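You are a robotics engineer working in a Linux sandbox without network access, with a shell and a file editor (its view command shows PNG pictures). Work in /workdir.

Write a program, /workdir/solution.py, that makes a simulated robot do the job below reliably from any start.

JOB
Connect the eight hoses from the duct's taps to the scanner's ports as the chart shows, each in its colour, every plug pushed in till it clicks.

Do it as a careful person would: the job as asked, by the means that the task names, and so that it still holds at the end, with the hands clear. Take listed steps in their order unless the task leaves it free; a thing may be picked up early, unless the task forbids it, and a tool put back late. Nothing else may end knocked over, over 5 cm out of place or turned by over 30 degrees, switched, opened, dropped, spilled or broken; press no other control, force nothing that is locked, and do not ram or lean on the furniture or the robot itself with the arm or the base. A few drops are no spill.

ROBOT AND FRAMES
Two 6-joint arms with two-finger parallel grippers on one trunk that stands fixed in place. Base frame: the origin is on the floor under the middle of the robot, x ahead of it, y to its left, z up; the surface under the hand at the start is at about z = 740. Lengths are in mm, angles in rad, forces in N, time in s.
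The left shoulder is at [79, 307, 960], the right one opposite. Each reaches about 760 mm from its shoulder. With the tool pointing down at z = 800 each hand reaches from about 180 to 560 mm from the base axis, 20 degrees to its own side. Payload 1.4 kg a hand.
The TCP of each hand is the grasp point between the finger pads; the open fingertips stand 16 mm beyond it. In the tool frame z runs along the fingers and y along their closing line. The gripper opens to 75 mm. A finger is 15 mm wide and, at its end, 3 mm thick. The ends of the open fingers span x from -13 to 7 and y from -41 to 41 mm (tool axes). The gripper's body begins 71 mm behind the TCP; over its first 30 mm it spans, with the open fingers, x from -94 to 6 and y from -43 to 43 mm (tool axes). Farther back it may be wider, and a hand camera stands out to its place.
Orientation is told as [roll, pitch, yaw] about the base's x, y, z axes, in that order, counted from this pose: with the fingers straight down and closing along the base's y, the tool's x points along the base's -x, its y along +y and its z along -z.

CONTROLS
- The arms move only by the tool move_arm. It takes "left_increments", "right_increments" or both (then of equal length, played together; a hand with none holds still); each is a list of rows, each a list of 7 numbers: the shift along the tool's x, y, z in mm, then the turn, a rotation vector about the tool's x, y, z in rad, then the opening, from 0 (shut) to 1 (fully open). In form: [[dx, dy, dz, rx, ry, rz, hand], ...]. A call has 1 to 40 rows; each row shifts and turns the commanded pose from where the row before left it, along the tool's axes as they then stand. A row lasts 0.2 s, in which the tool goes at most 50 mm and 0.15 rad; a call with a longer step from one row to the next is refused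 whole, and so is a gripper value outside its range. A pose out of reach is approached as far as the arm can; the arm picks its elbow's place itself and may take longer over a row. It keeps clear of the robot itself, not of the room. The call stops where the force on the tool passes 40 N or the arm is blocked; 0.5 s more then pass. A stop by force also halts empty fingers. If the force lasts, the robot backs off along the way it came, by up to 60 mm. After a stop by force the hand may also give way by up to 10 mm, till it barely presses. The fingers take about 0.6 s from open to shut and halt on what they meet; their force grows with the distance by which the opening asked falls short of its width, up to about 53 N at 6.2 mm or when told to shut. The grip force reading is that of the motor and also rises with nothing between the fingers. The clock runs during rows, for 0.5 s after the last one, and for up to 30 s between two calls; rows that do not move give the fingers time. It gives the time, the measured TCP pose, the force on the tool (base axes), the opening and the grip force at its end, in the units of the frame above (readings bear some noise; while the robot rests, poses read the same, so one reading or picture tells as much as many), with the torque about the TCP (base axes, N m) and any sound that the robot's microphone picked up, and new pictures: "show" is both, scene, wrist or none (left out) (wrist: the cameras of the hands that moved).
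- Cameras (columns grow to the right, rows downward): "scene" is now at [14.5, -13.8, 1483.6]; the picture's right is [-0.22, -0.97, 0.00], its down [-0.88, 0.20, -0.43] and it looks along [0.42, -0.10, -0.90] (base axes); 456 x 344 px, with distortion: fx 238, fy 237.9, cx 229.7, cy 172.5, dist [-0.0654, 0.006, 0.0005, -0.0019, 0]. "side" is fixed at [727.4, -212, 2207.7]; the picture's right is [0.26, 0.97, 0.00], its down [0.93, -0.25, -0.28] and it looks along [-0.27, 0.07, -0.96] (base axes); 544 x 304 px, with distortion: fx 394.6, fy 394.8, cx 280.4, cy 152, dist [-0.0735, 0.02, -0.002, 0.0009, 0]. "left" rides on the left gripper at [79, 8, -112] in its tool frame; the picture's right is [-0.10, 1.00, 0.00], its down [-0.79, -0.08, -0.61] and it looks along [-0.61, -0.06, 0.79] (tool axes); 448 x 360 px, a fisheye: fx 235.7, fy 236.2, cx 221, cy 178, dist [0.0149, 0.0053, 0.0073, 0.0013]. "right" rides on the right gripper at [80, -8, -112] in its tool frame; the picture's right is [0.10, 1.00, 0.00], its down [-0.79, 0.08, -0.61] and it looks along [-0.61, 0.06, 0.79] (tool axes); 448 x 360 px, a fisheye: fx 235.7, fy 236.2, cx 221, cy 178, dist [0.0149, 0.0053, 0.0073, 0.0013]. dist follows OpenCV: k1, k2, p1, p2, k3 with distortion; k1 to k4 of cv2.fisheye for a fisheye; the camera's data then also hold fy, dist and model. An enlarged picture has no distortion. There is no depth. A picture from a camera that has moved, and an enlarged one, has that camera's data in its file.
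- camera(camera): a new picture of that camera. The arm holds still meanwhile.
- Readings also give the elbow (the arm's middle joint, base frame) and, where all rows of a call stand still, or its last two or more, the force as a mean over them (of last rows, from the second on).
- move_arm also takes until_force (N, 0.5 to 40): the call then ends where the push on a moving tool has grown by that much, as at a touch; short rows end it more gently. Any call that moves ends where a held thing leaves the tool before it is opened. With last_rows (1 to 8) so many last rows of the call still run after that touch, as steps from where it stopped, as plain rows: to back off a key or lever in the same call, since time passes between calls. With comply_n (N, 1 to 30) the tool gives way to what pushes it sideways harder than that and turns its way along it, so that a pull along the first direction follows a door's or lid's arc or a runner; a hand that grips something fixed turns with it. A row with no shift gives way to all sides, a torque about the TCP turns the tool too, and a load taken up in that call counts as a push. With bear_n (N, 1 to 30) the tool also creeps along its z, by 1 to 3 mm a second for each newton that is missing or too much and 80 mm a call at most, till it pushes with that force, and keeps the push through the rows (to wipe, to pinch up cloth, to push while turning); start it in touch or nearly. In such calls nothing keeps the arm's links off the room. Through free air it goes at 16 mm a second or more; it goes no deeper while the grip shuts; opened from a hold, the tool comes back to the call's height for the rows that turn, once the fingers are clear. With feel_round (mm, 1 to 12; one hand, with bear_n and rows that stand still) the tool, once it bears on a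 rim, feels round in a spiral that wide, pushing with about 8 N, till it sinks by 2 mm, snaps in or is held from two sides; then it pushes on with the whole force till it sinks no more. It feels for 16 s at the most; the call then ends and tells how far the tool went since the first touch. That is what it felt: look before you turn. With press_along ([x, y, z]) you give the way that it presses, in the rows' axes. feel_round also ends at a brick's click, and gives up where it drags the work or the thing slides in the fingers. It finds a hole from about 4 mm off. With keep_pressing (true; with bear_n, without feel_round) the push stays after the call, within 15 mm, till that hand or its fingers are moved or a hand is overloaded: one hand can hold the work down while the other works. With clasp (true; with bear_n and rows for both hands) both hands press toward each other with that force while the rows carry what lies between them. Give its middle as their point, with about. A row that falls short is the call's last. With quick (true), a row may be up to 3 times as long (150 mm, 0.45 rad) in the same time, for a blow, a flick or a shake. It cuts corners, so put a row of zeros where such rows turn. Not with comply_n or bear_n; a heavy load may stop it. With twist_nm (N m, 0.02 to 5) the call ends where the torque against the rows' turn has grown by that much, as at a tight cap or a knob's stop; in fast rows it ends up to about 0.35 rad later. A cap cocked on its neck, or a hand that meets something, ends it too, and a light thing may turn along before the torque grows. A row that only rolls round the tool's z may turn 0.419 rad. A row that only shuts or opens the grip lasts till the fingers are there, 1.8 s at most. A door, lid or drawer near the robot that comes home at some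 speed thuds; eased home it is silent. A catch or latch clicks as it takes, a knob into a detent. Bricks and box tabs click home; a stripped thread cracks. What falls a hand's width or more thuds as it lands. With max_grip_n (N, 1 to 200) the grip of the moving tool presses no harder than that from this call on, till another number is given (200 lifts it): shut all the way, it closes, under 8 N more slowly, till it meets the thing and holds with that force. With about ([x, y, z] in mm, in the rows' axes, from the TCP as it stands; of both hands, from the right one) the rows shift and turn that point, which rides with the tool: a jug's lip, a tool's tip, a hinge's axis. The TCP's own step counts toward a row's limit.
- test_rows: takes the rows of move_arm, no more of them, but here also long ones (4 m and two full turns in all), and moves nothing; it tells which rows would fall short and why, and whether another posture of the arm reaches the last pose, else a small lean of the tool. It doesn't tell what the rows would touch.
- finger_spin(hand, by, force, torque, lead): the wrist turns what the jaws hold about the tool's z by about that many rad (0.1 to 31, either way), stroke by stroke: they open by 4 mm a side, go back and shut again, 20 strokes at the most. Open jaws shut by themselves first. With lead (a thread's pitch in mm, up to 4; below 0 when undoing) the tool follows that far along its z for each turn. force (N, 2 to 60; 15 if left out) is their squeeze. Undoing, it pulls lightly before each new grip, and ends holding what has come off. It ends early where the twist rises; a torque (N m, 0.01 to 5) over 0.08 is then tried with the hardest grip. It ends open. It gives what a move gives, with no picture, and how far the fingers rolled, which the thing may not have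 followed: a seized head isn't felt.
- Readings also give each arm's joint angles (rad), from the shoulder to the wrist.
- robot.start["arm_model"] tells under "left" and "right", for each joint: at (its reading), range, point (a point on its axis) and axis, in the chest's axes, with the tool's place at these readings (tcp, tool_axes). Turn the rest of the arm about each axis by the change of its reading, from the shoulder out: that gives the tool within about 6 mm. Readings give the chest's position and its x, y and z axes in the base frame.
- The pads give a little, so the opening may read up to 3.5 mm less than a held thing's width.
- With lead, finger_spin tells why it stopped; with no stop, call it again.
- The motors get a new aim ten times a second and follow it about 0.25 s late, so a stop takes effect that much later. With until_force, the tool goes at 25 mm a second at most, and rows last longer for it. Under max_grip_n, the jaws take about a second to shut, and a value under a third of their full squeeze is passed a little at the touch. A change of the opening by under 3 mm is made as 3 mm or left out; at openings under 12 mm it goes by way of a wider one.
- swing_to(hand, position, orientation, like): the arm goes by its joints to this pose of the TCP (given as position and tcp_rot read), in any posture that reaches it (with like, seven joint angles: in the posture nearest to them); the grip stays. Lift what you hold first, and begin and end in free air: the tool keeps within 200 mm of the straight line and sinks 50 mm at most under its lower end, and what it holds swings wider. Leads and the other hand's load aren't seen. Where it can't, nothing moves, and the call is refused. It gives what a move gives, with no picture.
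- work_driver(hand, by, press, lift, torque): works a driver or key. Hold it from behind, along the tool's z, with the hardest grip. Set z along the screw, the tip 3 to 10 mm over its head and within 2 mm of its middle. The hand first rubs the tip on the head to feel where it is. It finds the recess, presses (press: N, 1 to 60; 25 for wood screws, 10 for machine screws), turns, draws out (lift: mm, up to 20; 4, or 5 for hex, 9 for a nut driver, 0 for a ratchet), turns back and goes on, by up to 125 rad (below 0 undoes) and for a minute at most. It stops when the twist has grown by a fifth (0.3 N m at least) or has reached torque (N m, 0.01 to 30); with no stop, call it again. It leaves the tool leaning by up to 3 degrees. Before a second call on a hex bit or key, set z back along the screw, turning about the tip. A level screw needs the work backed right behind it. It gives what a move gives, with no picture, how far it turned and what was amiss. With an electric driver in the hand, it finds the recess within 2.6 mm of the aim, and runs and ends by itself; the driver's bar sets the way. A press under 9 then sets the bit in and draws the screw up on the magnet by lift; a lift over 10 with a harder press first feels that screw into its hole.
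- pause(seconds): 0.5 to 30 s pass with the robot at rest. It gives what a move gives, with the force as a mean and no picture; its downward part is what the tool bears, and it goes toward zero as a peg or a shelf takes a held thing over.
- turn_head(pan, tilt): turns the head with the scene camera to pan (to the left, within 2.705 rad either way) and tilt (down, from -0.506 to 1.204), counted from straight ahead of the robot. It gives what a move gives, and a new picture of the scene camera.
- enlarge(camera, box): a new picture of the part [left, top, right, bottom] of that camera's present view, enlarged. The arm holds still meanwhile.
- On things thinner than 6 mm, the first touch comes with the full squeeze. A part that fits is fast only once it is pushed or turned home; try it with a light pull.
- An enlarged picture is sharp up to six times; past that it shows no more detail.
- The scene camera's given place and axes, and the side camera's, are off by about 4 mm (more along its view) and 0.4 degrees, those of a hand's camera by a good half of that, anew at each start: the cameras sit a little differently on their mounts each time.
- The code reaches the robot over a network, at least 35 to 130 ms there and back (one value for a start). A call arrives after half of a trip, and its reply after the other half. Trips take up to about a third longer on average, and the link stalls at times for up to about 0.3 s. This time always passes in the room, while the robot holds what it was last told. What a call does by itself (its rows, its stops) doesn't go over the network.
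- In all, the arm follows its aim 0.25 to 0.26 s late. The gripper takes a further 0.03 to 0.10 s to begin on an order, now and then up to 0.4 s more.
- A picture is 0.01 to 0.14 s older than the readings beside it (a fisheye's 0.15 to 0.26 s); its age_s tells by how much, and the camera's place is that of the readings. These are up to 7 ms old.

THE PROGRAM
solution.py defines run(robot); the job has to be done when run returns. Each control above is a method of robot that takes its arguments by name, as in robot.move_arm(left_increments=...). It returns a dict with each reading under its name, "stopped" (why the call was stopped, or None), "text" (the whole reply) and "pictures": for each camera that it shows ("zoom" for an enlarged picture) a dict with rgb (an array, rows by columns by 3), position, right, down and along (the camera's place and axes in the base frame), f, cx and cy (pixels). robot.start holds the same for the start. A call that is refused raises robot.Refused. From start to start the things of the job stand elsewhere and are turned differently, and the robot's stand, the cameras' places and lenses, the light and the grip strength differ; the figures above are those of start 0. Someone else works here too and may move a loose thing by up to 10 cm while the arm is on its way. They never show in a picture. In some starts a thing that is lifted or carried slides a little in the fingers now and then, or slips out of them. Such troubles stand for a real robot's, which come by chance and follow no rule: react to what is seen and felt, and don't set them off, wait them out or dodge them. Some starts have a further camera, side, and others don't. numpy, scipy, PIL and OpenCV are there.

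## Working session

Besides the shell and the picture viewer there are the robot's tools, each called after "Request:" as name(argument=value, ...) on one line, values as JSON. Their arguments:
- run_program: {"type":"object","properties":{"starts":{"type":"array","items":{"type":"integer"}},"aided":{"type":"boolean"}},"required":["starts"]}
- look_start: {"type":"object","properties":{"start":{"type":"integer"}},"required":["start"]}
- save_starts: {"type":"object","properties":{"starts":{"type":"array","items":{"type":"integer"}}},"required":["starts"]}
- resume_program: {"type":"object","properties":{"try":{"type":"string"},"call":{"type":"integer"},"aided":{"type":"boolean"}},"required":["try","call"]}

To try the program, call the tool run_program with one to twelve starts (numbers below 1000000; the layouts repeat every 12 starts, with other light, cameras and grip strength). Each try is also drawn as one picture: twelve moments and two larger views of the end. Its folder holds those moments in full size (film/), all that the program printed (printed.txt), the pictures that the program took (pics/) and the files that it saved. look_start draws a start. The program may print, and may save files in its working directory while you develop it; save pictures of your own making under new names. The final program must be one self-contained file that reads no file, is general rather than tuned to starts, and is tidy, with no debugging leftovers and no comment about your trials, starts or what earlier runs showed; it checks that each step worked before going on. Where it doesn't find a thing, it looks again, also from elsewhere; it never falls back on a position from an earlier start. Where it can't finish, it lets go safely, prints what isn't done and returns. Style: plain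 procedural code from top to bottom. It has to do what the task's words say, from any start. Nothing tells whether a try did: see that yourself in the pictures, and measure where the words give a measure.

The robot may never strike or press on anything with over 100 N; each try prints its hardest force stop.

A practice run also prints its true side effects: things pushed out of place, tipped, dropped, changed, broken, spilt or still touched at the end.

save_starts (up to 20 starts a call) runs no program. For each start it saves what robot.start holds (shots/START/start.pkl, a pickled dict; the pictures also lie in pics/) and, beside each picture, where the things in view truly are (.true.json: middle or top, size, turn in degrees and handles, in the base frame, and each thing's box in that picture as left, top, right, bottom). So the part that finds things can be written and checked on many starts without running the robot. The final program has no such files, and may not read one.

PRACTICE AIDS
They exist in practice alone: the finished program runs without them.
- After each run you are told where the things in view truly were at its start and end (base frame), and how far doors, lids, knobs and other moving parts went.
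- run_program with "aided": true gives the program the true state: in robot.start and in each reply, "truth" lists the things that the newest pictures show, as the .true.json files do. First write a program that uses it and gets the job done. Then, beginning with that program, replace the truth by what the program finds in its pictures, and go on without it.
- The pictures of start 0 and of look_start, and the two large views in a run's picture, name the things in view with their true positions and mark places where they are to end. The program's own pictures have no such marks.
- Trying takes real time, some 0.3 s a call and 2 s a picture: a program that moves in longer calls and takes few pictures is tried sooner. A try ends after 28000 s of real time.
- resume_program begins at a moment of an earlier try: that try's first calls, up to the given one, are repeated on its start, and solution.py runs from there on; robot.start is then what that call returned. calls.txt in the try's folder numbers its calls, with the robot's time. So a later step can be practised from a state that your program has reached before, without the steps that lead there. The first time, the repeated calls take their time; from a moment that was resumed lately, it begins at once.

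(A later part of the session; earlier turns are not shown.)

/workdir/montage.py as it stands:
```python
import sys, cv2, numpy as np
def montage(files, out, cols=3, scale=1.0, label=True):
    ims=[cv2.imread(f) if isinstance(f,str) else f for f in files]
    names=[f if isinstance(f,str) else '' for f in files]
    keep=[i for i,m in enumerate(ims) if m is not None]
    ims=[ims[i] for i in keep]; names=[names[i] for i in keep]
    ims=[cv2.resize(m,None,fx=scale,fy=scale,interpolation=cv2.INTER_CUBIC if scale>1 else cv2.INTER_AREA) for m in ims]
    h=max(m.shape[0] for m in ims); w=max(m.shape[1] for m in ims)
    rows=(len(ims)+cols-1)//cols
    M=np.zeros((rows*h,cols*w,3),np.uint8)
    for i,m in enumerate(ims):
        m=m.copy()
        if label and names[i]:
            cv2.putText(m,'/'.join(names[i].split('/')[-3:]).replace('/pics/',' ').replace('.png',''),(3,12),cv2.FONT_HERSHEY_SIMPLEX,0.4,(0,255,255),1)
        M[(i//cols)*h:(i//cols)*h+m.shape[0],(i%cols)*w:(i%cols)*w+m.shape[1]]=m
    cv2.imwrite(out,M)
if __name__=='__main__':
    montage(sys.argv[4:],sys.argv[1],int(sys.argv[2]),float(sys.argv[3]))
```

```bash
cd /workdir; cat src/dev.py dev/build.py dev/e18.py dev/off.py; ls dev runs
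```

```text
import pickle, time, base64, zlib
np.set_printoptions(precision=2, suppress=True, linewidth=200)
_OUT = open("out.txt", "w"); _LOG = []; _N = [0]
def log(*a):
    print('%4d %6.1f' % (_N[0], LINK["readings"]["t"]), *[round(float(x), 3) if isinstance(x, (float, np.floating)) else x for x in a], file=_OUT, flush=True)
def dev_call(c, kw, r):
    _N[0] += 1
    extra = [l for l in r['text'].split('\n') if not l.startswith(('t:', 'left_', 'right_', 'chest', 'head', 'left joints', 'right joints', 'stops so far'))]
    if c not in ('enlarge', 'camera', 'turn_head') and extra: log('  !!', c, str(extra)[:260])
    if 'truth' in r: LINK['truth'] = r['truth']
def dev_move(h, goal):
    p, R = pose(h); e = p - goal[0]
    if VERBOSE > 1 or np.linalg.norm(e) > 9: log('  move', h[0], np.round(goal[0]), 'err', e.round(1), np.degrees(turn_vector(R @ goal[1].T)).round(1), 'sag', np.round(1000 * STATE['sag'][h]).astype(int), 'F', reading(h, 'force'))
def dev_keep(name, *data):
    pickle.dump(data, open('%s_%04d.pkl' % (name, _N[0]), 'wb'))
def dev_image(name, im):
    cv2.imwrite('%04d_%s.jpg' % (_N[0], name), np.ascontiguousarray(np.clip(im, 0, 255).astype(np.uint8)[..., ::-1]))
def dev_checkpoint():
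    open('state_%04d.bin' % _N[0], 'wb').write(zlib.compress(pickle.dumps(STATE))); log('checkpoint')
def dev_restore(robot):
    if RESUME is None: return False
    LINK.update(robot=robot, readings=robot.start); STATE.update(pickle.loads(zlib.decompress(base64.b64decode(RESUME[1])))); _N[0] = RESUME[0]
    return True
def true_plugs():
    out = []
    for t in LINK.get('truth', []):
        if 'plug' in t['name']:
            a, b = np.radians(t['yaw'] + 90), np.radians(t['tilt']); d = np.array([np.cos(a) * np.sin(b), np.sin(a) * np.sin(b), -np.cos(b)])
            out.append((np.array(t['centre'], float) - 2.75 * d, d))
    return out
VERBOSE = False
RESUME = None
def dev_plug(kind, hand, pic, plug, misfit, quality):
    p, R = pose(hand); a = R.T @ plug[1][:, 0]; m = R.T @ (plug[0] - p); z = plug[1].T @ R[:, 1]
    txt = 'pin %.1f y %.1f dep %.1f th %.1f side %.1f roll %.0f mis %.2f q %.2f' % (m @ PIN_WAY, m[1], m @ SIGHT, np.degrees(np.arctan2(a[0], a[2])), np.degrees(a[1]), (np.degrees(np.arctan2(z[2], z[1])) + 30) % 60 - 30, misfit, quality)
    log(kind, hand[0], plug[0].round(0), txt, 'w', reading(hand, 'grip_width')); dev_image(kind, overlay(pic, [plug], text='%d %s' % (_N[0], kind)))
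def dev_choices(hand, pic, choices):
    choices = sorted(choices, key=lambda c: c[0])
    if pic['rgb'].shape[0] > 460:
        log('choices', ' '.join('(%.0f %.0f: %.1f)' % (*c[1][0][:2], c[0]) for c in choices)); dev_image('table', overlay(pic, [c[1] for c in choices])[::-1, ::-1])
    elif not choices or pic['position'][2] > 935: dev_image('near', overlay(pic, [c[1] for c in choices])); log('near', [(c[1][0].round(0).tolist(), round(c[0], 1)) for c in choices])
def overlay(pic, plugs=(), hole=None, name=None, text=''):
    im = np.clip(pic['rgb'], 0, 255).astype(np.uint8); im = np.ascontiguousarray((255 * (im / 255.) ** 0.7).astype(np.uint8))
    for pl in plugs:
        for part in (BODY, COLLAR, PIN, CONE):
            u = project(pic, placed(pl, part)).astype(np.float32)
            cv2.polylines(im, [np.clip(cv2.convexHull(u) * 16, -1e6, 1e6).astype(np.int32)], True, (0, 255, 0), 1, cv2.LINE_8, 4)
    if hole is not None:
        for n in PLATES[plate_of(name)][0]:
            u = project(pic, placed(hole, prism([(0, 4.1)], 16)[:, [1, 2, 0]] + HOLES[n] - HOLES[name]))
            if abs(u).max() < 2000: cv2.polylines(im, [(u * 16).astype(np.int32)], True, (255, 255, 0), 1, cv2.LINE_8, 4)
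    cv2.putText(im, text, (4, im.shape[0] - 6), 0, 0.6, (255, 0, 255), 2)
    return im
def dev_hole(kind, hand, name, pic, hole, score):
    (a, l, h), _ = landing(hand, hole); e = hole_frame(name); v = unit((hole[0] - pic['position']) * (1, 1, 0)); d = plug_tip(hand) - hole[0]
    pin = hole[1].T @ held_plug(hand)[1][:, 0]; m = STATE['held'][hand]
    log(kind, hand[0], name, 's %.2f' % score, 'ahead %.1f left %.1f h %.1f' % (a, l, h), 'view %.1f %.1f' % (d @ v, d @ np.cross(UP, v)), 'lean %.1f' % np.degrees(np.arccos(-pin[2])),
        *(('off', (hole[0] - e[0]).round(1), np.degrees(turn_vector(hole[1] @ e[1].T)).round(1)) if kind == 'find' else ('held', placed(m, TIP).round(1))))
    if VERBOSE: dev_keep(kind, {**pic, 'rgb': np.clip(pic['rgb'], 0, 255).astype(np.uint8)}, held_plug(hand), hole, name, hand)
    dev_image(kind, overlay(pic, [held_plug(hand)], hole, name, '%d %s %s' % (_N[0], kind, name)))
def dev_try(hand, name, hole):
    (a, l, h), _ = landing(hand, hole); v = unit((hole[0] - hand_camera(hand)['position']) * (1, 1, 0)); b = np.degrees(joints(hand)[0])
    STATE['try'] = 'ahead %.1f left %.1f h %.1f skew %.0f cam %.0f' % (a, l, h, np.degrees(np.arctan2(v[1], v[0])) - b, (hand_camera(hand)['position'] - hole[0])[2]); log('TRY', hand[0], name, STATE['try'])
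"""build.py [-final] [-v] [-r RUN CALL] last_part.py"""
import sys, glob, base64, re
a=sys.argv[1:]; final='-final' in a
parts=sorted(glob.glob('/workdir/src/p[0-9]_*.py'))
extra=[x for x in a if x.endswith('.py')]
src='\n'.join(open(p).read().rstrip('\n')+'\n' for p in parts)
if final:
    src='\n'.join(l for l in src.split('\n') if not l.rstrip().endswith('# DEV'))
    src=re.sub(r'\n{4,}','\n\n\n',src)
else:
    src+='\n'+open('/workdir/src/dev.py').read()
    if '-v' in a: src+='VERBOSE = True\n'
    if '-r' in a:
        i=a.index('-r'); b=open('/workdir/runs/%s/state_%04d.bin'%(a[i+1],int(a[i+2])),'rb').read()
        src+='RESUME = (%d, %r)\n'%(int(a[i+2]),base64.b64encode(b))
    for e in extra: src+='\n'+open(e).read()
compile(src,'solution.py','exec')
open('/workdir/solution.py','w').write(src); print(len(src.split('\n')),'lines')
def run(robot):
    dev_restore(robot); colour='red'; rng=np.random.default_rng(1)
    for tap,port in (('D','2'),('C','4'),('B','1'),('A','3')):
      holes={'left':tap,'right':port}
      for heights in ((130, 130), (55, 55)):
        carry({hand: hover(hand, name, height) for (hand, name), height in zip(holes.items(), heights)})
      for hand,name in holes.items():
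        for aside in (0,1.3,-1.3,2.5,-2.5):
          try:
            sag=STATE['sag'][hand]; inspect(hand,colour); hole=find_hole(hand,name); n=_N[0]
            hole=line_up(hand, name, colour, best_heading(hand, name, hole[0]), hole, aside)
            if hole is None: log('RES',hand[0],name,'no line up')
            else:
                dev_try(hand,name,hole); n=_N[0]-n; slide_in(hand,hole,3); h2=watch_hole(hand,name,colour,hole)
                log('RES',hand[0],name,n//2,STATE['try'],'->',h2 and 'depth %.1f left %.1f'%(depth_in(hand,h2),landing(hand,h2)[0][1]))
            STATE['sag'][hand]=sag; carry({hand: rise(hand, pose(hand)[0][2] + 50)}, 60)
          except Trouble as e: log('RES',e)
import sys, json, glob, pickle, os
sys.path.insert(0,'/workdir')
import numpy as np, cv2
from montage import montage
np.set_printoptions(precision=2, suppress=True, linewidth=170)
def use(*parts, ns):
    for p in parts: exec(compile(open('/workdir/src/'+p).read(),p,'exec'),ns)
def loadpic(f):
    f=f.replace('.png','').replace('.json','')
    p=json.load(open(f+'.json')); p['rgb']=cv2.imread(f+'.png')[:,:,::-1].copy()
    for k in ('position','right','down','along'): p[k]=np.array(p[k],float)
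    return p
def bgr(a): 
    a=np.clip(a,0,255).astype(np.uint8)
    return np.ascontiguousarray(a[:,:,::-1]) if a.ndim==3 else cv2.cvtColor(a,cv2.COLOR_GRAY2BGR)
def useall(ns):
    for p in sorted(glob.glob('/workdir/src/p[0-9]_*.py')): exec(compile(open(p).read(),p,'exec'),ns)
    ns['log']=lambda *a: print('   ',*[round(float(x),3) if isinstance(x,(float,np.floating)) else x for x in a]) if ns.get('SAY',True) else None
    for n in ('dev_call','dev_move','dev_keep','dev_image','dev_checkpoint','dev_plug','dev_choices'): ns[n]=lambda *a: None
def fake_close_up(ns, files):
    pics=[loadpic(f) for f in files]
    def close_up(camera, points, least=76):
        def q(p):
            u=ns['project'](p,np.reshape(points,(-1,3))); h,w=p['rgb'].shape[:2]
            return ((u[:,0]>0)&(u[:,0]<w)&(u[:,1]>0)&(u[:,1]<h)).mean()+p['f']*1e-5
        return max(pics,key=q)
    ns['close_up']=close_up
    return pics
def devtools(ns):
    s=open('/workdir/src/dev.py').read(); exec(s[s.index('def overlay'):],ns)
dev:
base0.py
build.py
drive0.py
e1.py
e10.py
e11.py
e12.py
e13.py
e14.py
e15.py
e16.py
e17.py
e18.py
e2.py
e3.py
e4.py
e5.py
e6.py
e7.py
e8.py
e9.py
lag.py
mk.sh
mot0.py
o1.py
o10.py
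o2.py
o3.py
o4.py
o5.py
o6.py
o7.py
o8.py
o9.py
off.py
rig.npy
show.sh
t1.py
t10.py
t11.py
t12.py
t2.py
t3.py
t4.py
t5.py
t6.py
t7.py
t8.py
t9.py

runs:
002_start9
003_start0
004_start0
005_start0
006_start12
006_start13
006_start14
006_start15
006_start16
006_start17
006_start18
006_start19
006_start20
006_start21
006_start22
006_start23
007_start0
008_start0
008_start5
009_start0
010_start0
011_start0
012_start0
012_start3
012_start7
013_start24
013_start25
013_start26
013_start27
013_start28
013_start29
013_start30
013_start31
013_start32
013_start33
013_start34
013_start35
014_start2
016_start0
017_start0
018_start0
019_start0
020_start0
021_start0
022_start0
023_start0
024_start0
024_start3
024_start8
025_start0
026_start3
```

View /workdir/start0/pics/000_scene.png

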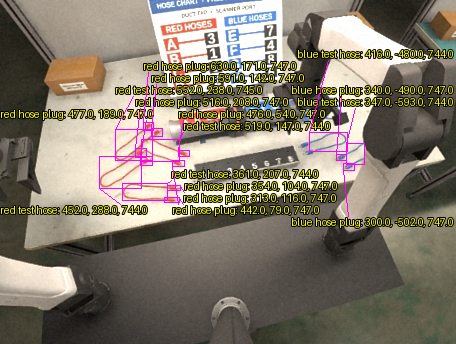

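```bash
cd /workdir; ls runs/026_start3 runs/024_start0 | head -150; cat runs/026_start3/out.txt | cut -c1-200 | head -120
```

```text
runs/024_start0:
0018_table.jpg
0021_near.jpg
0023_lying.jpg
0025_lying.jpg
0028_held.jpg
0033_hanging.jpg
0035_hanging.jpg
0037_hanging.jpg
0039_hanging.jpg
0041_hanging.jpg
0043_held.jpg
0045_held.jpg
0046_held.jpg
0049_held.jpg
0050_find.jpg
0052_watch.jpg
0054_watch.jpg
0056_watch.jpg
0058_watch.jpg
0060_watch.jpg
0062_watch.jpg
0064_watch.jpg
0065_held.jpg
0066_find.jpg
0068_watch.jpg
0070_watch.jpg
0072_watch.jpg
0085_table.jpg
0088_near.jpg
0090_lying.jpg
0092_lying.jpg
0094_lying.jpg
0097_held.jpg
0102_hanging.jpg
0104_hanging.jpg
0106_hanging.jpg
0108_hanging.jpg
0110_hanging.jpg
0112_hanging.jpg
0114_hanging.jpg
calls.txt
film
film.png
out.txt
pics
printed.txt
solution.py
state_0013.bin
state_0046.bin
state_0080.bin

runs/026_start3:
0047_held.jpg
0048_find.jpg
0050_watch.jpg
0052_watch.jpg
0054_watch.jpg
0056_watch.jpg
0058_watch.jpg
0060_watch.jpg
0062_held.jpg
0063_find.jpg
0065_watch.jpg
0067_watch.jpg
0069_watch.jpg
0071_watch.jpg
0073_held.jpg
0074_find.jpg
0076_watch.jpg
0078_watch.jpg
0080_watch.jpg
0082_held.jpg
0083_find.jpg
0085_watch.jpg
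0087_watch.jpg
0089_watch.jpg
0091_held.jpg
0092_find.jpg
0094_watch.jpg
0096_watch.jpg
0098_held.jpg
0099_find.jpg
0101_watch.jpg
0103_watch.jpg
0105_watch.jpg
0107_watch.jpg
0109_held.jpg
0110_find.jpg
0112_watch.jpg
0114_watch.jpg
0116_watch.jpg
0118_watch.jpg
0120_watch.jpg
0122_held.jpg
0123_find.jpg
0125_watch.jpg
0127_watch.jpg
0129_watch.jpg
0131_watch.jpg
0133_watch.jpg
0135_held.jpg
0136_find.jpg
0138_watch.jpg
0140_watch.jpg
0142_watch.jpg
0144_watch.jpg
0146_watch.jpg
0148_held.jpg
0149_find.jpg
0151_watch.jpg
0153_watch.jpg
0155_watch.jpg
0157_watch.jpg
0161_held.jpg
0162_find.jpg
0164_watch.jpg
0166_watch.jpg
0168_held.jpg
0169_find.jpg
0171_watch.jpg
0173_watch.jpg
0175_held.jpg
0176_find.jpg
0178_watch.jpg
0180_watch.jpg
0182_held.jpg
0183_find.jpg
0185_watch.jpg
0187_watch.jpg
0189_held.jpg
0190_find.jpg
0192_watch.jpg
0194_watch.jpg
0196_held.jpg
0197_find.jpg
0199_watch.jpg
0201_watch.jpg
0203_watch.jpg
0205_watch.jpg
0207_watch.jpg
0209_held.jpg
0210_find.jpg
0212_watch.jpg
0214_watch.jpg
0216_watch.jpg
0218_held.jpg
0219_find.jpg
0221_watch.jpg
0223_watch.jpg
  47   66.3 held l [555. -45. 939.] pin 4.0 y -0.1 dep 13.7 th 56.9 side -2.0 roll 1 mis 0.10 q 0.90 w 14.3
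  48   66.3 find l D s 0.99 ahead -10.0 left 4.2 h 62.9 view -6.5 3.0 lean 1.8 off [ 3.  -7.7  3.7] [-1.7 -1.2 -1.4]
  50   70.0   track left 0.911
  50   70.0 watch l D s 0.94 ahead -7.8 left -1.7 h 23.3 view -3.7 -2.6 lean 1.2 held [16.3 -0.9 27.1]
  52   71.7   track left 0.903
  52   71.7 watch l D s 0.83 ahead -6.9 left -2.3 h 6.0 view -4.9 -3.9 lean 2.3 held [16.  -0.8 27. ]
  53   72.9   nudge 4 11.9 got [ 0.7  0.5  4.6 -7.6 17.4 -3.8]
  54   72.9   track left 0.868
  54   72.9 watch l D s 0.83 ahead -5.5 left 1.8 h 4.6 view -5.0 0.2 lean 2.4 held [15.8 -0.9 27.6]
  55   74.1   nudge 4 -9.2 got [-0.2  1.2 -1.5  0.5 -6.9  0.1]
  56   74.1   track left 0.9
  56   74.1 watch l D s 0.82 ahead -6.0 left 1.0 h 4.7 view -5.2 -0.6 lean 2.5 held [16.1 -1.1 27. ]
  57   75.3   nudge 4 -5.3 got [-0.1  0.8 -0.4  0.2 -3.7 -0.6]
  58   75.3   track left 0.899
  58   75.3 watch l D s 0.82 ahead -5.9 left 0.7 h 4.3 view -5.1 -0.9 lean 2.7 held [16.2 -1.1 27. ]
  58   75.3 TRY l D ahead -5.9 left 0.7 h 4.3 skew -19 cam 29
  60   80.0   track left 0.734
  60   80.0 watch l D s 0.89 ahead -2.6 left 1.3 h -2.4 view -3.3 0.1 lean 7.9 held [16.6 -0.9 26.1]
  60   80.0 RES l D 5 ahead -5.9 left 0.7 h 4.3 skew -19 cam 29 -> depth 3.0 left 1.3
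  62   82.2 held l [555. -49. 915.] pin 3.7 y -0.3 dep 13.9 th 62.9 side -1.1 roll 0 mis 0.13 q 0.87 w 14.3
  63   82.2 find l D s 0.98 ahead -11.0 left 1.4 h 37.3 view -6.8 -0.3 lean 10.1 off [ 3.1 -7.1  5. ] [-1.7 -1.1 -1.2]
  65   86.1   track left 0.909
  65   86.1 watch l D s 0.86 ahead -7.7 left -2.2 h 21.4 view -3.8 -3.3 lean 2.7 held [17.3 -0.6 25. ]
  66   87.7   move l [545. -37. 887.] err [ 1.6 -0.7  8.9] [-0.4 -0.8 -0.2] sag [-3  0  5 -6  2  2] F [0.0, 0.5, -0.5]
  67   87.7   track left 0.905
  67   87.7 watch l D s 0.83 ahead -5.3 left 0.6 h 17.0 view -2.7 -0.2 lean 0.7 held [17.1 -0.6 24.9]
  69   89.1   track left 0.898
  69   89.1 watch l D s 0.67 ahead -6.1 left 1.3 h 4.8 view -5.4 -0.5 lean 1.9 held [17.1 -0.8 25. ]
  69   89.1 TRY l D ahead -6.1 left 1.3 h 4.8 skew -20 cam 14
  71   93.9   track left 0.661
  71   93.9 watch l D s 0.73 ahead -2.3 left 1.3 h -4.1 view -3.3 0.1 lean 1.3 held [16.5 -0.8 26.2]
  71   93.9 RES l D 3 ahead -6.1 left 1.3 h 4.8 skew -20 cam 14 -> depth 4.4 left 1.3
  73   96.1 held l [554. -48. 920.] pin 4.2 y -0.2 dep 14.1 th 60.9 side 0.3 roll 0 mis 0.15 q 0.89 w 13.6
  74   96.1 find l D s 0.97 ahead -9.2 left 1.6 h 41.2 view -5.0 0.6 lean 2.8 off [ 3.  -7.   5.5] [-1.6 -1.2 -1.4]
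  75   99.6   move l [543. -38. 903.] err [ 1.8 -1.  12. ] [-0.6 -1.4  0. ] sag [-2  5 -5  2  1  4] F [0.9, -0.5, 0.7]
  76   99.6   track left 0.905
  76   99.6 watch l D s 0.95 ahead -6.3 left -2.7 h 35.8 view -1.0 -2.7 lean 0.6 held [16.8 -0.4 25.9]
  78  101.5   track left 0.887
  78  101.5 watch l D s 0.75 ahead -4.7 left -1.3 h 6.3 view -3.0 -2.4 lean 1.9 held [16.6 -0.2 26.2]
  78  101.5 TRY l D ahead -4.7 left -1.3 h 6.3 skew -19 cam 19
  80  106.3   track left 0.895
  80  106.3 watch l D s 0.75 ahead -1.1 left -0.4 h 0.6 view -0.8 -0.7 lean 5.7 held [17.1 -0.3 24.9]
  80  106.3 RES l D 2 ahead -4.7 left -1.3 h 6.3 skew -19 cam 19 -> depth -0.5 left -0.4
  82  108.7 held l [557. -50. 925.] pin 4.0 y -0.2 dep 13.8 th 65.9 side 0.1 roll 1 mis 0.12 q 0.83 w 13.6
  83  108.7 find l D s 0.97 ahead -8.5 left -0.5 h 47.4 view -3.5 -1.1 lean 7.3 off [ 4.  -6.1  5.2] [-1.8 -1.2 -1.5]
  84  112.6   move l [544. -37. 901.] err [ 2.3 -0.6  9.2] [-0.6 -0.6  0.1] sag [-4  2  0 -5  4  0] F [0.5, -0.1, 0.8]
  85  112.6   track left 0.92
  85  112.6 watch l D s 0.89 ahead -6.7 left -0.4 h 32.3 view -2.4 -1.0 lean 1.1 held [17.5 -0.3 24.1]
  87  114.4   track left 0.888
  87  114.4 watch l D s 0.66 ahead -5.2 left 2.0 h 8.6 view -4.2 0.6 lean 1.5 held [17.8 -0.1 24.2]
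  87  114.4 TRY l D ahead -5.2 left 2.0 h 8.6 skew -20 cam 8
  89  119.3   track left 0.626
  89  119.3 watch l D s 0.10 ahead -2.6 left 1.1 h -5.0 view -3.7 -0.4 lean 3.7 held [17.9 -0.1 23.9]
  89  119.3 RES l D 2 ahead -5.2 left 2.0 h 8.6 skew -20 cam 8 -> None
  91  121.5 held l [556. -51. 919.] pin 4.7 y -0.3 dep 16.7 th 71.6 side 0.6 roll 24 mis 0.14 q 0.86 w 12.1
  92  121.5 find l D s 0.96 ahead -8.5 left 1.1 h 41.2 view -4.2 0.2 lean 9.2 off [ 2.8 -7.3  5.5] [-1.6 -1.3 -1.7]
  93  125.7   move l [541. -36. 900.] err [ 2.  -0.8  9.6] [-0.6 -1.   0. ] sag [-3 -3 -3 -3  3  2] F [-0.5, -0.3, 0.2]
  94  125.7   track left 0.878
  94  125.7 watch l D s 0.81 ahead -7.7 left -1.6 h 32.4 view -2.8 -2.5 lean 1.0 held [17.6  0.2 24.1]
  96  127.5   track left 0.776
  96  127.5 watch l D s -0.00 ahead -7.7 left -4.1 h 9.7 view -4.5 -5.5 lean 3.3 held [17.5 -0.3 24.1]
  96  127.5 RES l D no line up
  98  129.8 held r [385.   3. 864.] pin 5.6 y 0.1 dep 12.9 th 53.7 side -0.9 roll -27 mis 0.06 q 0.85 w 13.0
  99  129.8 find r 2 s 0.98 ahead -26.1 left -6.1 h 52.4 view -11.5 -8.0 lean 5.0 off [ 0.8 11.6  6.8] [ 3.4  0.8 -1.2]
 101  133.7   track right 0.851
 101  133.7 watch r 2 s 0.97 ahead -11.3 left 0.4 h 23.7 view -2.9 -0.7 lean 1.6 held [17.2 -0.6 28.8]
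 103  135.5   track right 0.857
 103  135.5 watch r 2 s 0.97 ahead -7.6 left 0.9 h 7.4 view -4.6 0.8 lean 2.2 held [17.1 -0.  28.5]
 104  136.7   nudge 4 -4.8 got [-3.6  2.6 -0.1 -0.4 -0.6  0.8]
 105  136.7   track right 0.889
 105  136.7 watch r 2 s 0.97 ahead -7.8 left -0.1 h 6.4 view -5.2 -0.1 lean 2.4 held [17.1 -0.  28.5]
 105  136.7 TRY r 2 ahead -7.8 left -0.1 h 6.4 skew 3 cam 42
 107  141.3   track right 0.711
 107  141.3 watch r 2 s 0.96 ahead -1.4 left -0.1 h -6.4 view -4.1 0.5 lean 3.0 held [17.3 -0.2 28.8]
 107  141.3 RES r 2 3 ahead -7.8 left -0.1 h 6.4 skew 3 cam 42 -> depth 7.4 left -0.1
 109  143.7 held r [384.   8. 851.] pin 6.1 y 0.1 dep 13.1 th 53.8 side -0.2 roll -28 mis 0.05 q 0.89 w 13.0
 110  143.7 find r 2 s 0.98 ahead -21.6 left 0.1 h 39.6 view -9.1 -1.4 lean 4.5 off [ 1.5 11.6  6.8] [ 3.5  0.7 -1.1]
 112  148.0   track right 0.845
 112  148.0 watch r 2 s 0.97 ahead -12.3 left -1.4 h 25.1 view -3.7 -2.4 lean 1.8 held [17.3  0.3 28.7]
 114  149.7   track right 0.913
 114  149.7 watch r 2 s 0.96 ahead -6.2 left 0.0 h 7.2 view -3.4 -0.2 lean 1.7 held [17.3 -0.  28.4]
 115  151.0   nudge 4 6.5 got [ 2.9  0.6  0.9 -2.7  6.2  2.5]
 116  151.0   track right 0.87
 116  151.0 watch r 2 s 0.96 ahead -5.9 left 2.1 h 6.7 view -3.3 1.9 lean 1.8 held [17.5 -0.2 28.6]
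 117  152.3   nudge 4 -4.3 got [ 0.4 -0.   0.6  0.7 -4.7  0.9]
 118  152.3   track right 0.903
 118  152.3 watch r 2 s 0.96 ahead -6.3 left 1.6 h 6.6 view -3.6 1.4 lean 2.3 held [17.3 -0.2 28.6]
 118  152.3 TRY r 2 ahead -6.3 left 1.6 h 6.6 skew 1 cam 42
 120  156.9   track right 0.673
 120  156.9 watch r 2 s 0.96 ahead -1.3 left -0.1 h -6.3 view -4.0 0.3 lean 3.1 held [17.1  0.3 28.9]
 120  156.9 RES r 2 4 ahead -6.3 left 1.6 h 6.6 skew 1 cam 42 -> depth 7.3 left -0.1
 122  159.2 held r [384.  11. 853.] pin 6.0 y 0.5 dep 13.1 th 54.0 side -0.7 roll -28 mis 0.05 q 0.84 w 13.0
 123  159.2 find r 2 s 0.98 ahead -20.1 left -0.1 h 41.9 view -7.2 -2.1 lean 4.7 off [ 0.5 12.5  6.8] [ 3.5  0.8 -1. ]
 125  163.0   track right 0.899
 125  163.0 watch r 2 s 0.97 ahead -12.4 left 1.2 h 26.0 view -3.4 -0.0 lean 0.9 held [17.5 -0.3 28.5]
 127  164.7   track right 0.901
 127  164.7 watch r 2 s 0.97 ahead -6.5 left 0.7 h 6.5 view -3.9 0.6 lean 1.9 held [17.1 -0.3 28.4]
 128  165.9   nudge 4 -10.3 got [-1.6 -1.2 -0.8  2.4 -5.7  1. ]
 129  165.9   track right 0.871
 129  165.9 watch r 2 s 0.97 ahead -6.6 left -0.6 h 6.5 view -4.1 -0.7 lean 2.0 held [17.5 -0.4 28.6]
 130  167.2   nudge 4 -3.7 got [  2.    0.5  -0.3   0.3 -10.6  -1.2]
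 131  167.2   track right 0.909
 131  167.2 watch r 2 s 0.97 ahead -6.4 left -2.0 h 6.4 view -4.0 -2.1 lean 1.9 held [17.1 -0.3 28.5]
 131  167.2 TRY r 2 ahead -6.4 left -2.0 h 6.4 skew 3 cam 42
 133  171.8   track right 0.686
 133  171.8 watch r 2 s 0.96 ahead -1.5 left -0.2 h -6.1 view -4.1 0.4 lean 3.5 held [17.1  0.2 28.9]
 133  171.8 RES r 2 4 ahead -6.4 left -2.0 h 6.4 skew 3 cam 42 -> depth 7.1 left -0.2
 135  174.1 held r [385.  10. 853.] pin 5.9 y 0.4 dep 13.2 th 54.1 side -0.8 roll -28 mis 0.06 q 0.87 w 13.0
 136  174.1 find r 2 s 0.98 ahead -19.8 left -0.2 h 41.7 view -7.0 -2.0 lean 4.5 off [ 0.8 12.2  6.7] [ 3.5  1.  -1.1]
 138  177.9   track right 0.898
 138  177.9 watch r 2 s 0.97 ahead -10.2 left -0.4 h 24.9 view -1.6 -1.6 lean 1.2 held [17.2  0.  28.5]
 140  179.5   track right 0.871
 140  179.5 watch r 2 s 0.97 ahead -6.1 left 0.5 h 8.3 view -2.9 0.2 lean 1.6 held [17.3 -0.3 28.8]
 141  180.7   nudge 4 10.1 got [ 3.8  1.7  4.5 -8.4  7.4  2. ]
 142  180.7   track right 0.925
 142  180.7 watch r 2 s 0.96 ahead -6.3 left 3.2 h 7.7 view -3.2 3.0 lean 1.9 held [17.2 -0.4 28.6]
 143  181.9   nudge 4 -3.8 got [-0.8  1.3 -3.   4.1 -4.6  1.5]
 144  181.9   track right 0.874
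 144  181.9 watch r 2 s 0.96 ahead -6.3 left 2.5 h 7.3 view -3.4 2.2 lean 1.9 held [17.6 -0.1 28.4]
 144  181.9 TRY r 2 ahead -6.3 left 2.5 h 7.3 skew 2 cam 42
```

View /workdir/runs/024_start0/film.png

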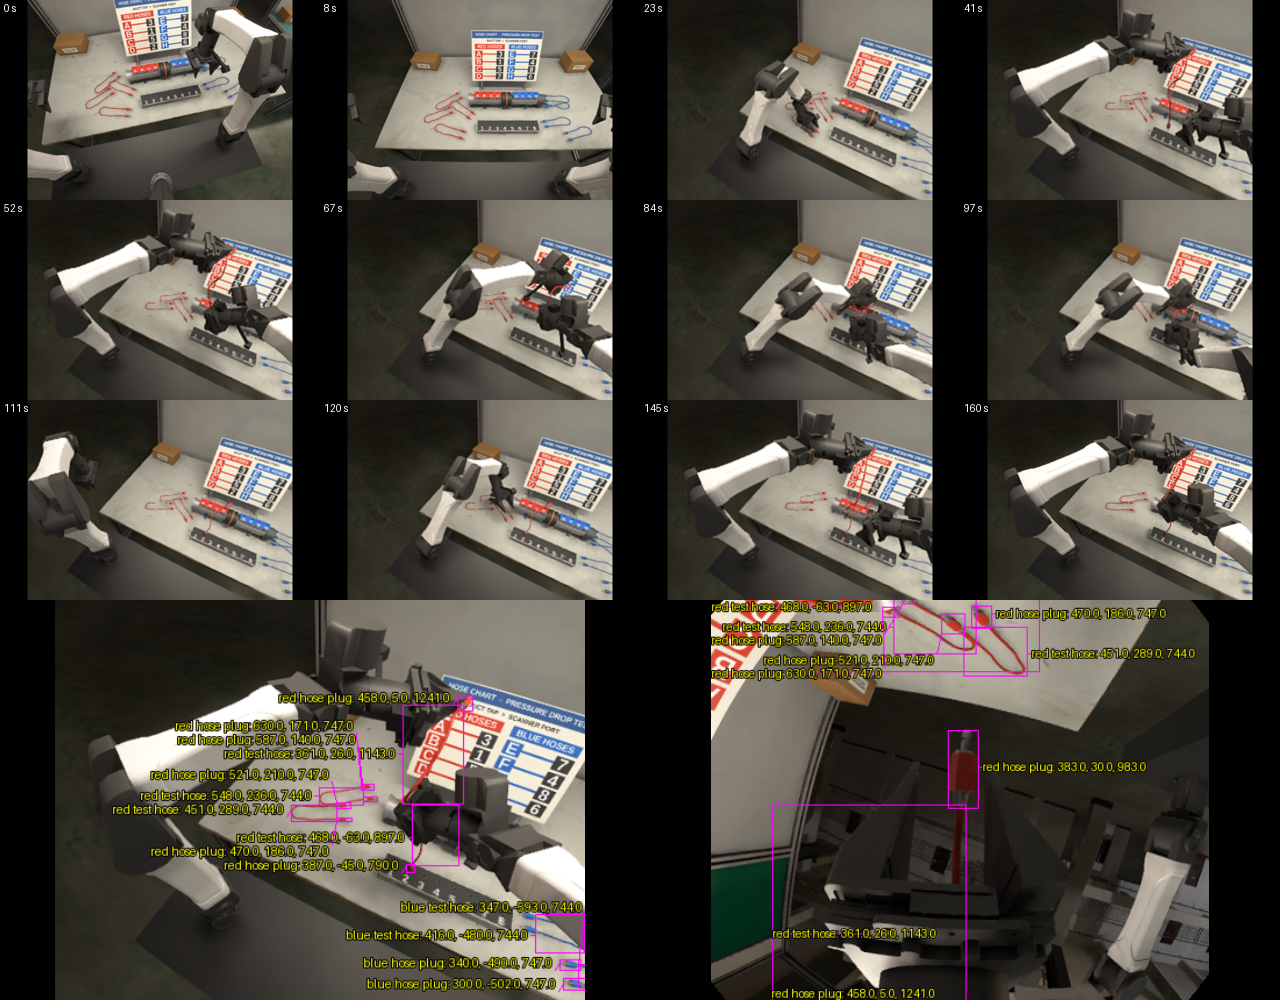

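```bash
cd /workdir; cat runs/024_start0/out.txt | cut -c1-190; python3 montage.py tmp/m.png 4 0.8 runs/024_start0/0025_lying.jpg runs/024_start0/0028_held.jpg runs/024_start0/0041_hanging.jpg runs/024_start0/0043_held.jpg runs/026_start3/0058_watch.jpg runs/026_start3/0060_watch.jpg runs/026_start3/0105_watch.jpg runs/026_start3/0107_watch.jpg
```

```text
   2    2.0 mount left [ 0.94 -3.57  2.05] [0.98 0.97 1.05]
   3    2.0 mount right [-0.78  2.33 -1.05] [0.95 0.98 1.08]
   6    5.9   parked left [-0. -2.  2.  6. -1. -0.]
   7    6.7   parked right [ 1. -5.  7.  0. -2.  3.]
   8    7.9 rig score 0.158 [ 384. -152.  740.]
  10    7.9 scanner holes [0.91 0.9  0.88 0.92 0.88 0.94 0.92 0.91]
  10    7.9    fit 1.005 -0.39 [0.01 0.02 0.03 0.03 0.04 0.02 0.02 0.01]
  11    7.9 red holes [0.89 0.91 0.88 0.87]
  11    7.9    fit 1.0 -0.404 [0.01 0.01 0.01 0.01]
  12    7.9 blue holes [0.92 0.91 0.93 0.92]
  12    7.9    fit 1.001 -0.39 [0.01 0.02 0.   0.  ]
  13    7.9 chart [0.98 0.95 0.97 0.98 0.95 0.95 0.98 0.96 0.97 0.94 0.99 0.98 0.93 0.92 0.98 0.94]
  13    7.9 ====== ('D', '2', 'red')
  13    7.9 checkpoint
  18    9.8 choices (348 102: 0.6) (439 76: 0.7) (308 114: 0.9) (471 185: 1.2) (509 204: 4.4)
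  21   19.2 near [([352.0, 106.0, 750.0], np.float64(3.8))]
  23   21.0 lying l [354. 108. 751.] pin 3.2 y -1.1 dep 31.5 th 56.1 side -0.2 roll 1 mis 0.00 q 0.87 w 32.0
  25   22.7 lying l [354. 108. 750.] pin 5.8 y 1.3 dep 13.1 th 55.9 side -0.2 roll 1 mis 0.00 q 0.88 w 32.0
  28   26.4 held l [353. 108. 857.] pin 6.1 y 0.0 dep 13.4 th 55.9 side -0.9 roll 1 mis 0.15 q 0.90 w 13.8
  33   43.1 hanging r [334. -26. 986.] pin 41.1 y 5.8 dep 50.4 th 47.1 side 3.7 roll -20 mis 0.05 q 0.00 w 75.0
  33   43.1   hangs at [-35. -71. -14.]
  35   45.0 hanging r [336. -27. 984.] pin 11.3 y -1.1 dep 67.8 th 55.2 side 2.9 roll -17 mis 0.04 q 0.00 w 40.0
  37   46.9 hanging r [333. -20. 982.] pin 9.3 y 4.5 dep 36.5 th 64.2 side -0.1 roll 14 mis 0.05 q 0.85 w 40.0
  39   49.6 hanging r [333. -15. 979.] pin 6.9 y 0.6 dep 15.9 th 53.9 side -1.1 roll 15 mis 0.07 q 0.84 w 40.0
  41   52.1 hanging r [332. -15. 979.] pin 8.8 y 1.1 dep 8.0 th 54.2 side 0.2 roll 16 mis 0.05 q 0.86 w 40.0
  43   54.2 held r [333. -15. 979.] pin 7.9 y 1.1 dep 7.8 th 54.0 side -0.6 roll 17 mis 0.11 q 0.84 w 14.2
  45   60.5 held l [ 433.   92. 1051.] pin 5.9 y -0.5 dep 14.4 th 57.0 side -0.1 roll -1 mis 0.10 q 0.88 w 13.6
  46   60.5 held r [ 370.  -96. 1042.] pin 8.0 y 0.5 dep 7.4 th 54.2 side -0.1 roll 16 mis 0.07 q 0.87 w 14.2
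  46   60.5 faults [np.float64(0.88), np.float64(0.45)]
  46   60.5 checkpoint
  49   68.4 held l [ 548. -100.  940.] pin 5.8 y 0.0 dep 14.2 th 57.3 side -0.4 roll 1 mis 0.12 q 0.85 w 13.6
  50   68.4 find l D s 0.97 ahead -12.3 left -11.6 h 72.7 view -5.2 -14.0 lean 1.7 off [14.8  6.5 -5.8] [ 1.5 -0.1 -2.2]
  52   73.0   track left 0.904
  52   73.0 watch l D s 0.85 ahead -3.4 left -0.3 h 13.4 view -1.0 -1.0 lean 1.0 held [17.4 -0.2 28.4]
  54   74.4   track left 0.914
  54   74.4 watch l D s 0.79 ahead -2.0 left 0.8 h 4.6 view -1.3 0.3 lean 0.2 held [17.2 -0.1 28.4]
  55   75.6   nudge 4 -4.0 got [ 0.1  3.  -2.7  2.1 -4.4 -5.1]
  56   75.6   track left 0.906
  56   75.6 watch l D s 0.77 ahead -1.5 left 0.4 h 3.4 view -0.9 0.0 lean 0.3 held [17.5 -0.3 28.6]
  58   77.0   track left 0.914
  58   77.0 watch l D s 0.76 ahead -1.9 left 2.3 h 2.0 view -2.0 1.8 lean 0.3 held [17.5  0.1 28.3]
  59   78.2   nudge 4 -12.0 got [ -0.3  -0.9  12.   -9.4 -11.1   1.6]
  60   78.2   track left 0.867
  60   78.2 watch l D s 0.82 ahead -4.1 left 0.4 h -0.4 view -4.1 -0.6 lean 0.4 held [17.2 -0.4 28.8]
  62   79.5   track left 0.895
  62   79.5 watch l D s 0.81 ahead -4.4 left -0.4 h 1.2 view -4.0 -1.3 lean 0.7 held [17.3 -0.2 28.6]
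  64   83.9   track left 0.804
  64   83.9 watch l D s 0.78 ahead -0.6 left 0.1 h -6.6 view -2.0 -0.2 lean 2.6 held [17.6  0.1 28.6]
  64   83.9 ENTER left D 0 6.771
  65   83.9 held r [380. -49. 868.] pin 7.7 y 0.6 dep 7.6 th 53.7 side -0.4 roll 19 mis 0.07 q 0.87 w 14.0
  66   83.9 find r 2 s 0.98 ahead -32.0 left -11.4 h 42.7 view -19.8 -10.7 lean 4.7 off [ 6.8 22.3 22. ] [ 4.6 -2.4 -2.7]
  68   88.8   track right 0.89
  68   88.8 watch r 2 s 0.96 ahead -6.3 left -1.9 h 13.0 view -1.6 -2.3 lean 0.4 held [22.6  0.4 25. ]
  70   90.3   track right 0.891
  70   90.3 watch r 2 s 0.95 ahead -3.4 left 0.1 h 4.1 view -1.8 0.1 lean 0.1 held [22.2  0.1 25.1]
  72   94.5   track right 0.75
  72   94.5 watch r 2 s 0.96 ahead -1.0 left -0.2 h -6.7 view -3.9 0.3 lean 0.9 held [22.3  0.3 25.9]
  72   94.5 ENTER right 2 0 7.634
  72   94.5   press 27 extra 0.0
  73   94.5   !! move_arm ['heard: snap']
  73   97.2 SEAT left D 27
  73   97.2   press 27 extra 0.12
  74   97.2   !! move_arm ['heard: snap']
  74   99.6 SEAT right 2 27
  79  110.2   parked left [ -3.   8. -10.   1.   8.   3.]
  80  111.0   parked right [ -4.   7. -12.   7.   2.   3.]
  80  111.0 ====== ('C', '5', 'red')
  80  111.0 checkpoint
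  85  112.2 choices (439 76: 0.7) (471 185: 1.2) (509 204: 4.4)
  88  121.2 near [([441.0, 80.0, 751.0], np.float64(3.9))]
  90  122.9 lying l [443.  83. 753.] pin 2.2 y 0.1 dep 30.5 th 56.1 side 7.4 roll 1 mis 0.00 q 0.89 w 32.4
  92  124.8 lying l [442.  81. 753.] pin 8.5 y 0.6 dep 13.1 th 57.1 side 0.6 roll 1 mis 0.00 q 0.89 w 32.4
  94  126.8 lying l [443.  83. 752.] pin 5.9 y 5.3 dep 12.8 th 57.4 side 6.6 roll 2 mis 0.00 q 0.87 w 32.2
  97  130.5 held l [441.  82. 856.] pin 6.3 y 0.5 dep 12.6 th 57.3 side 3.3 roll 2 mis 0.12 q 0.92 w 14.6
 102  146.9 hanging r [ 373.    1. 1012.] pin 14.1 y -20.8 dep 91.0 th 54.9 side -11.5 roll 28 mis 0.05 q 0.00 w 74.8
 102  146.9   hangs at [  5. -43.  12.]
 104  148.8 hanging r [ 377.    6. 1010.] pin 8.6 y -2.1 dep 75.1 th 40.7 side -10.8 roll -26 mis 0.03 q 0.00 w 39.8
 106  151.2 hanging r [ 372.   11. 1013.] pin 6.8 y 8.2 dep 34.2 th 60.9 side 0.9 roll 29 mis 0.03 q 0.92 w 39.8
 108  153.6 hanging r [ 371.   23. 1013.] pin 5.4 y 3.6 dep 21.4 th 52.6 side 2.9 roll 27 mis 0.06 q 0.71 w 39.8
 110  155.7 hanging r [ 376.   28. 1013.] pin 7.6 y -2.8 dep 14.3 th 55.6 side -3.3 roll 13 mis 0.07 q 0.88 w 39.8
 112  158.0 hanging r [ 379.   34. 1011.] pin 8.0 y -0.7 dep 16.6 th 54.1 side -2.8 roll 5 mis 0.05 q 0.87 w 39.8
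 114  160.1 hanging r [ 374.   43. 1010.] pin 7.9 y 7.5 dep 15.1 th 54.7 side 2.0 roll 0 mis 0.02 q 0.90 w 39.8
 114  160.1 TROUBLE the hanging plug does not come between the fingers
```

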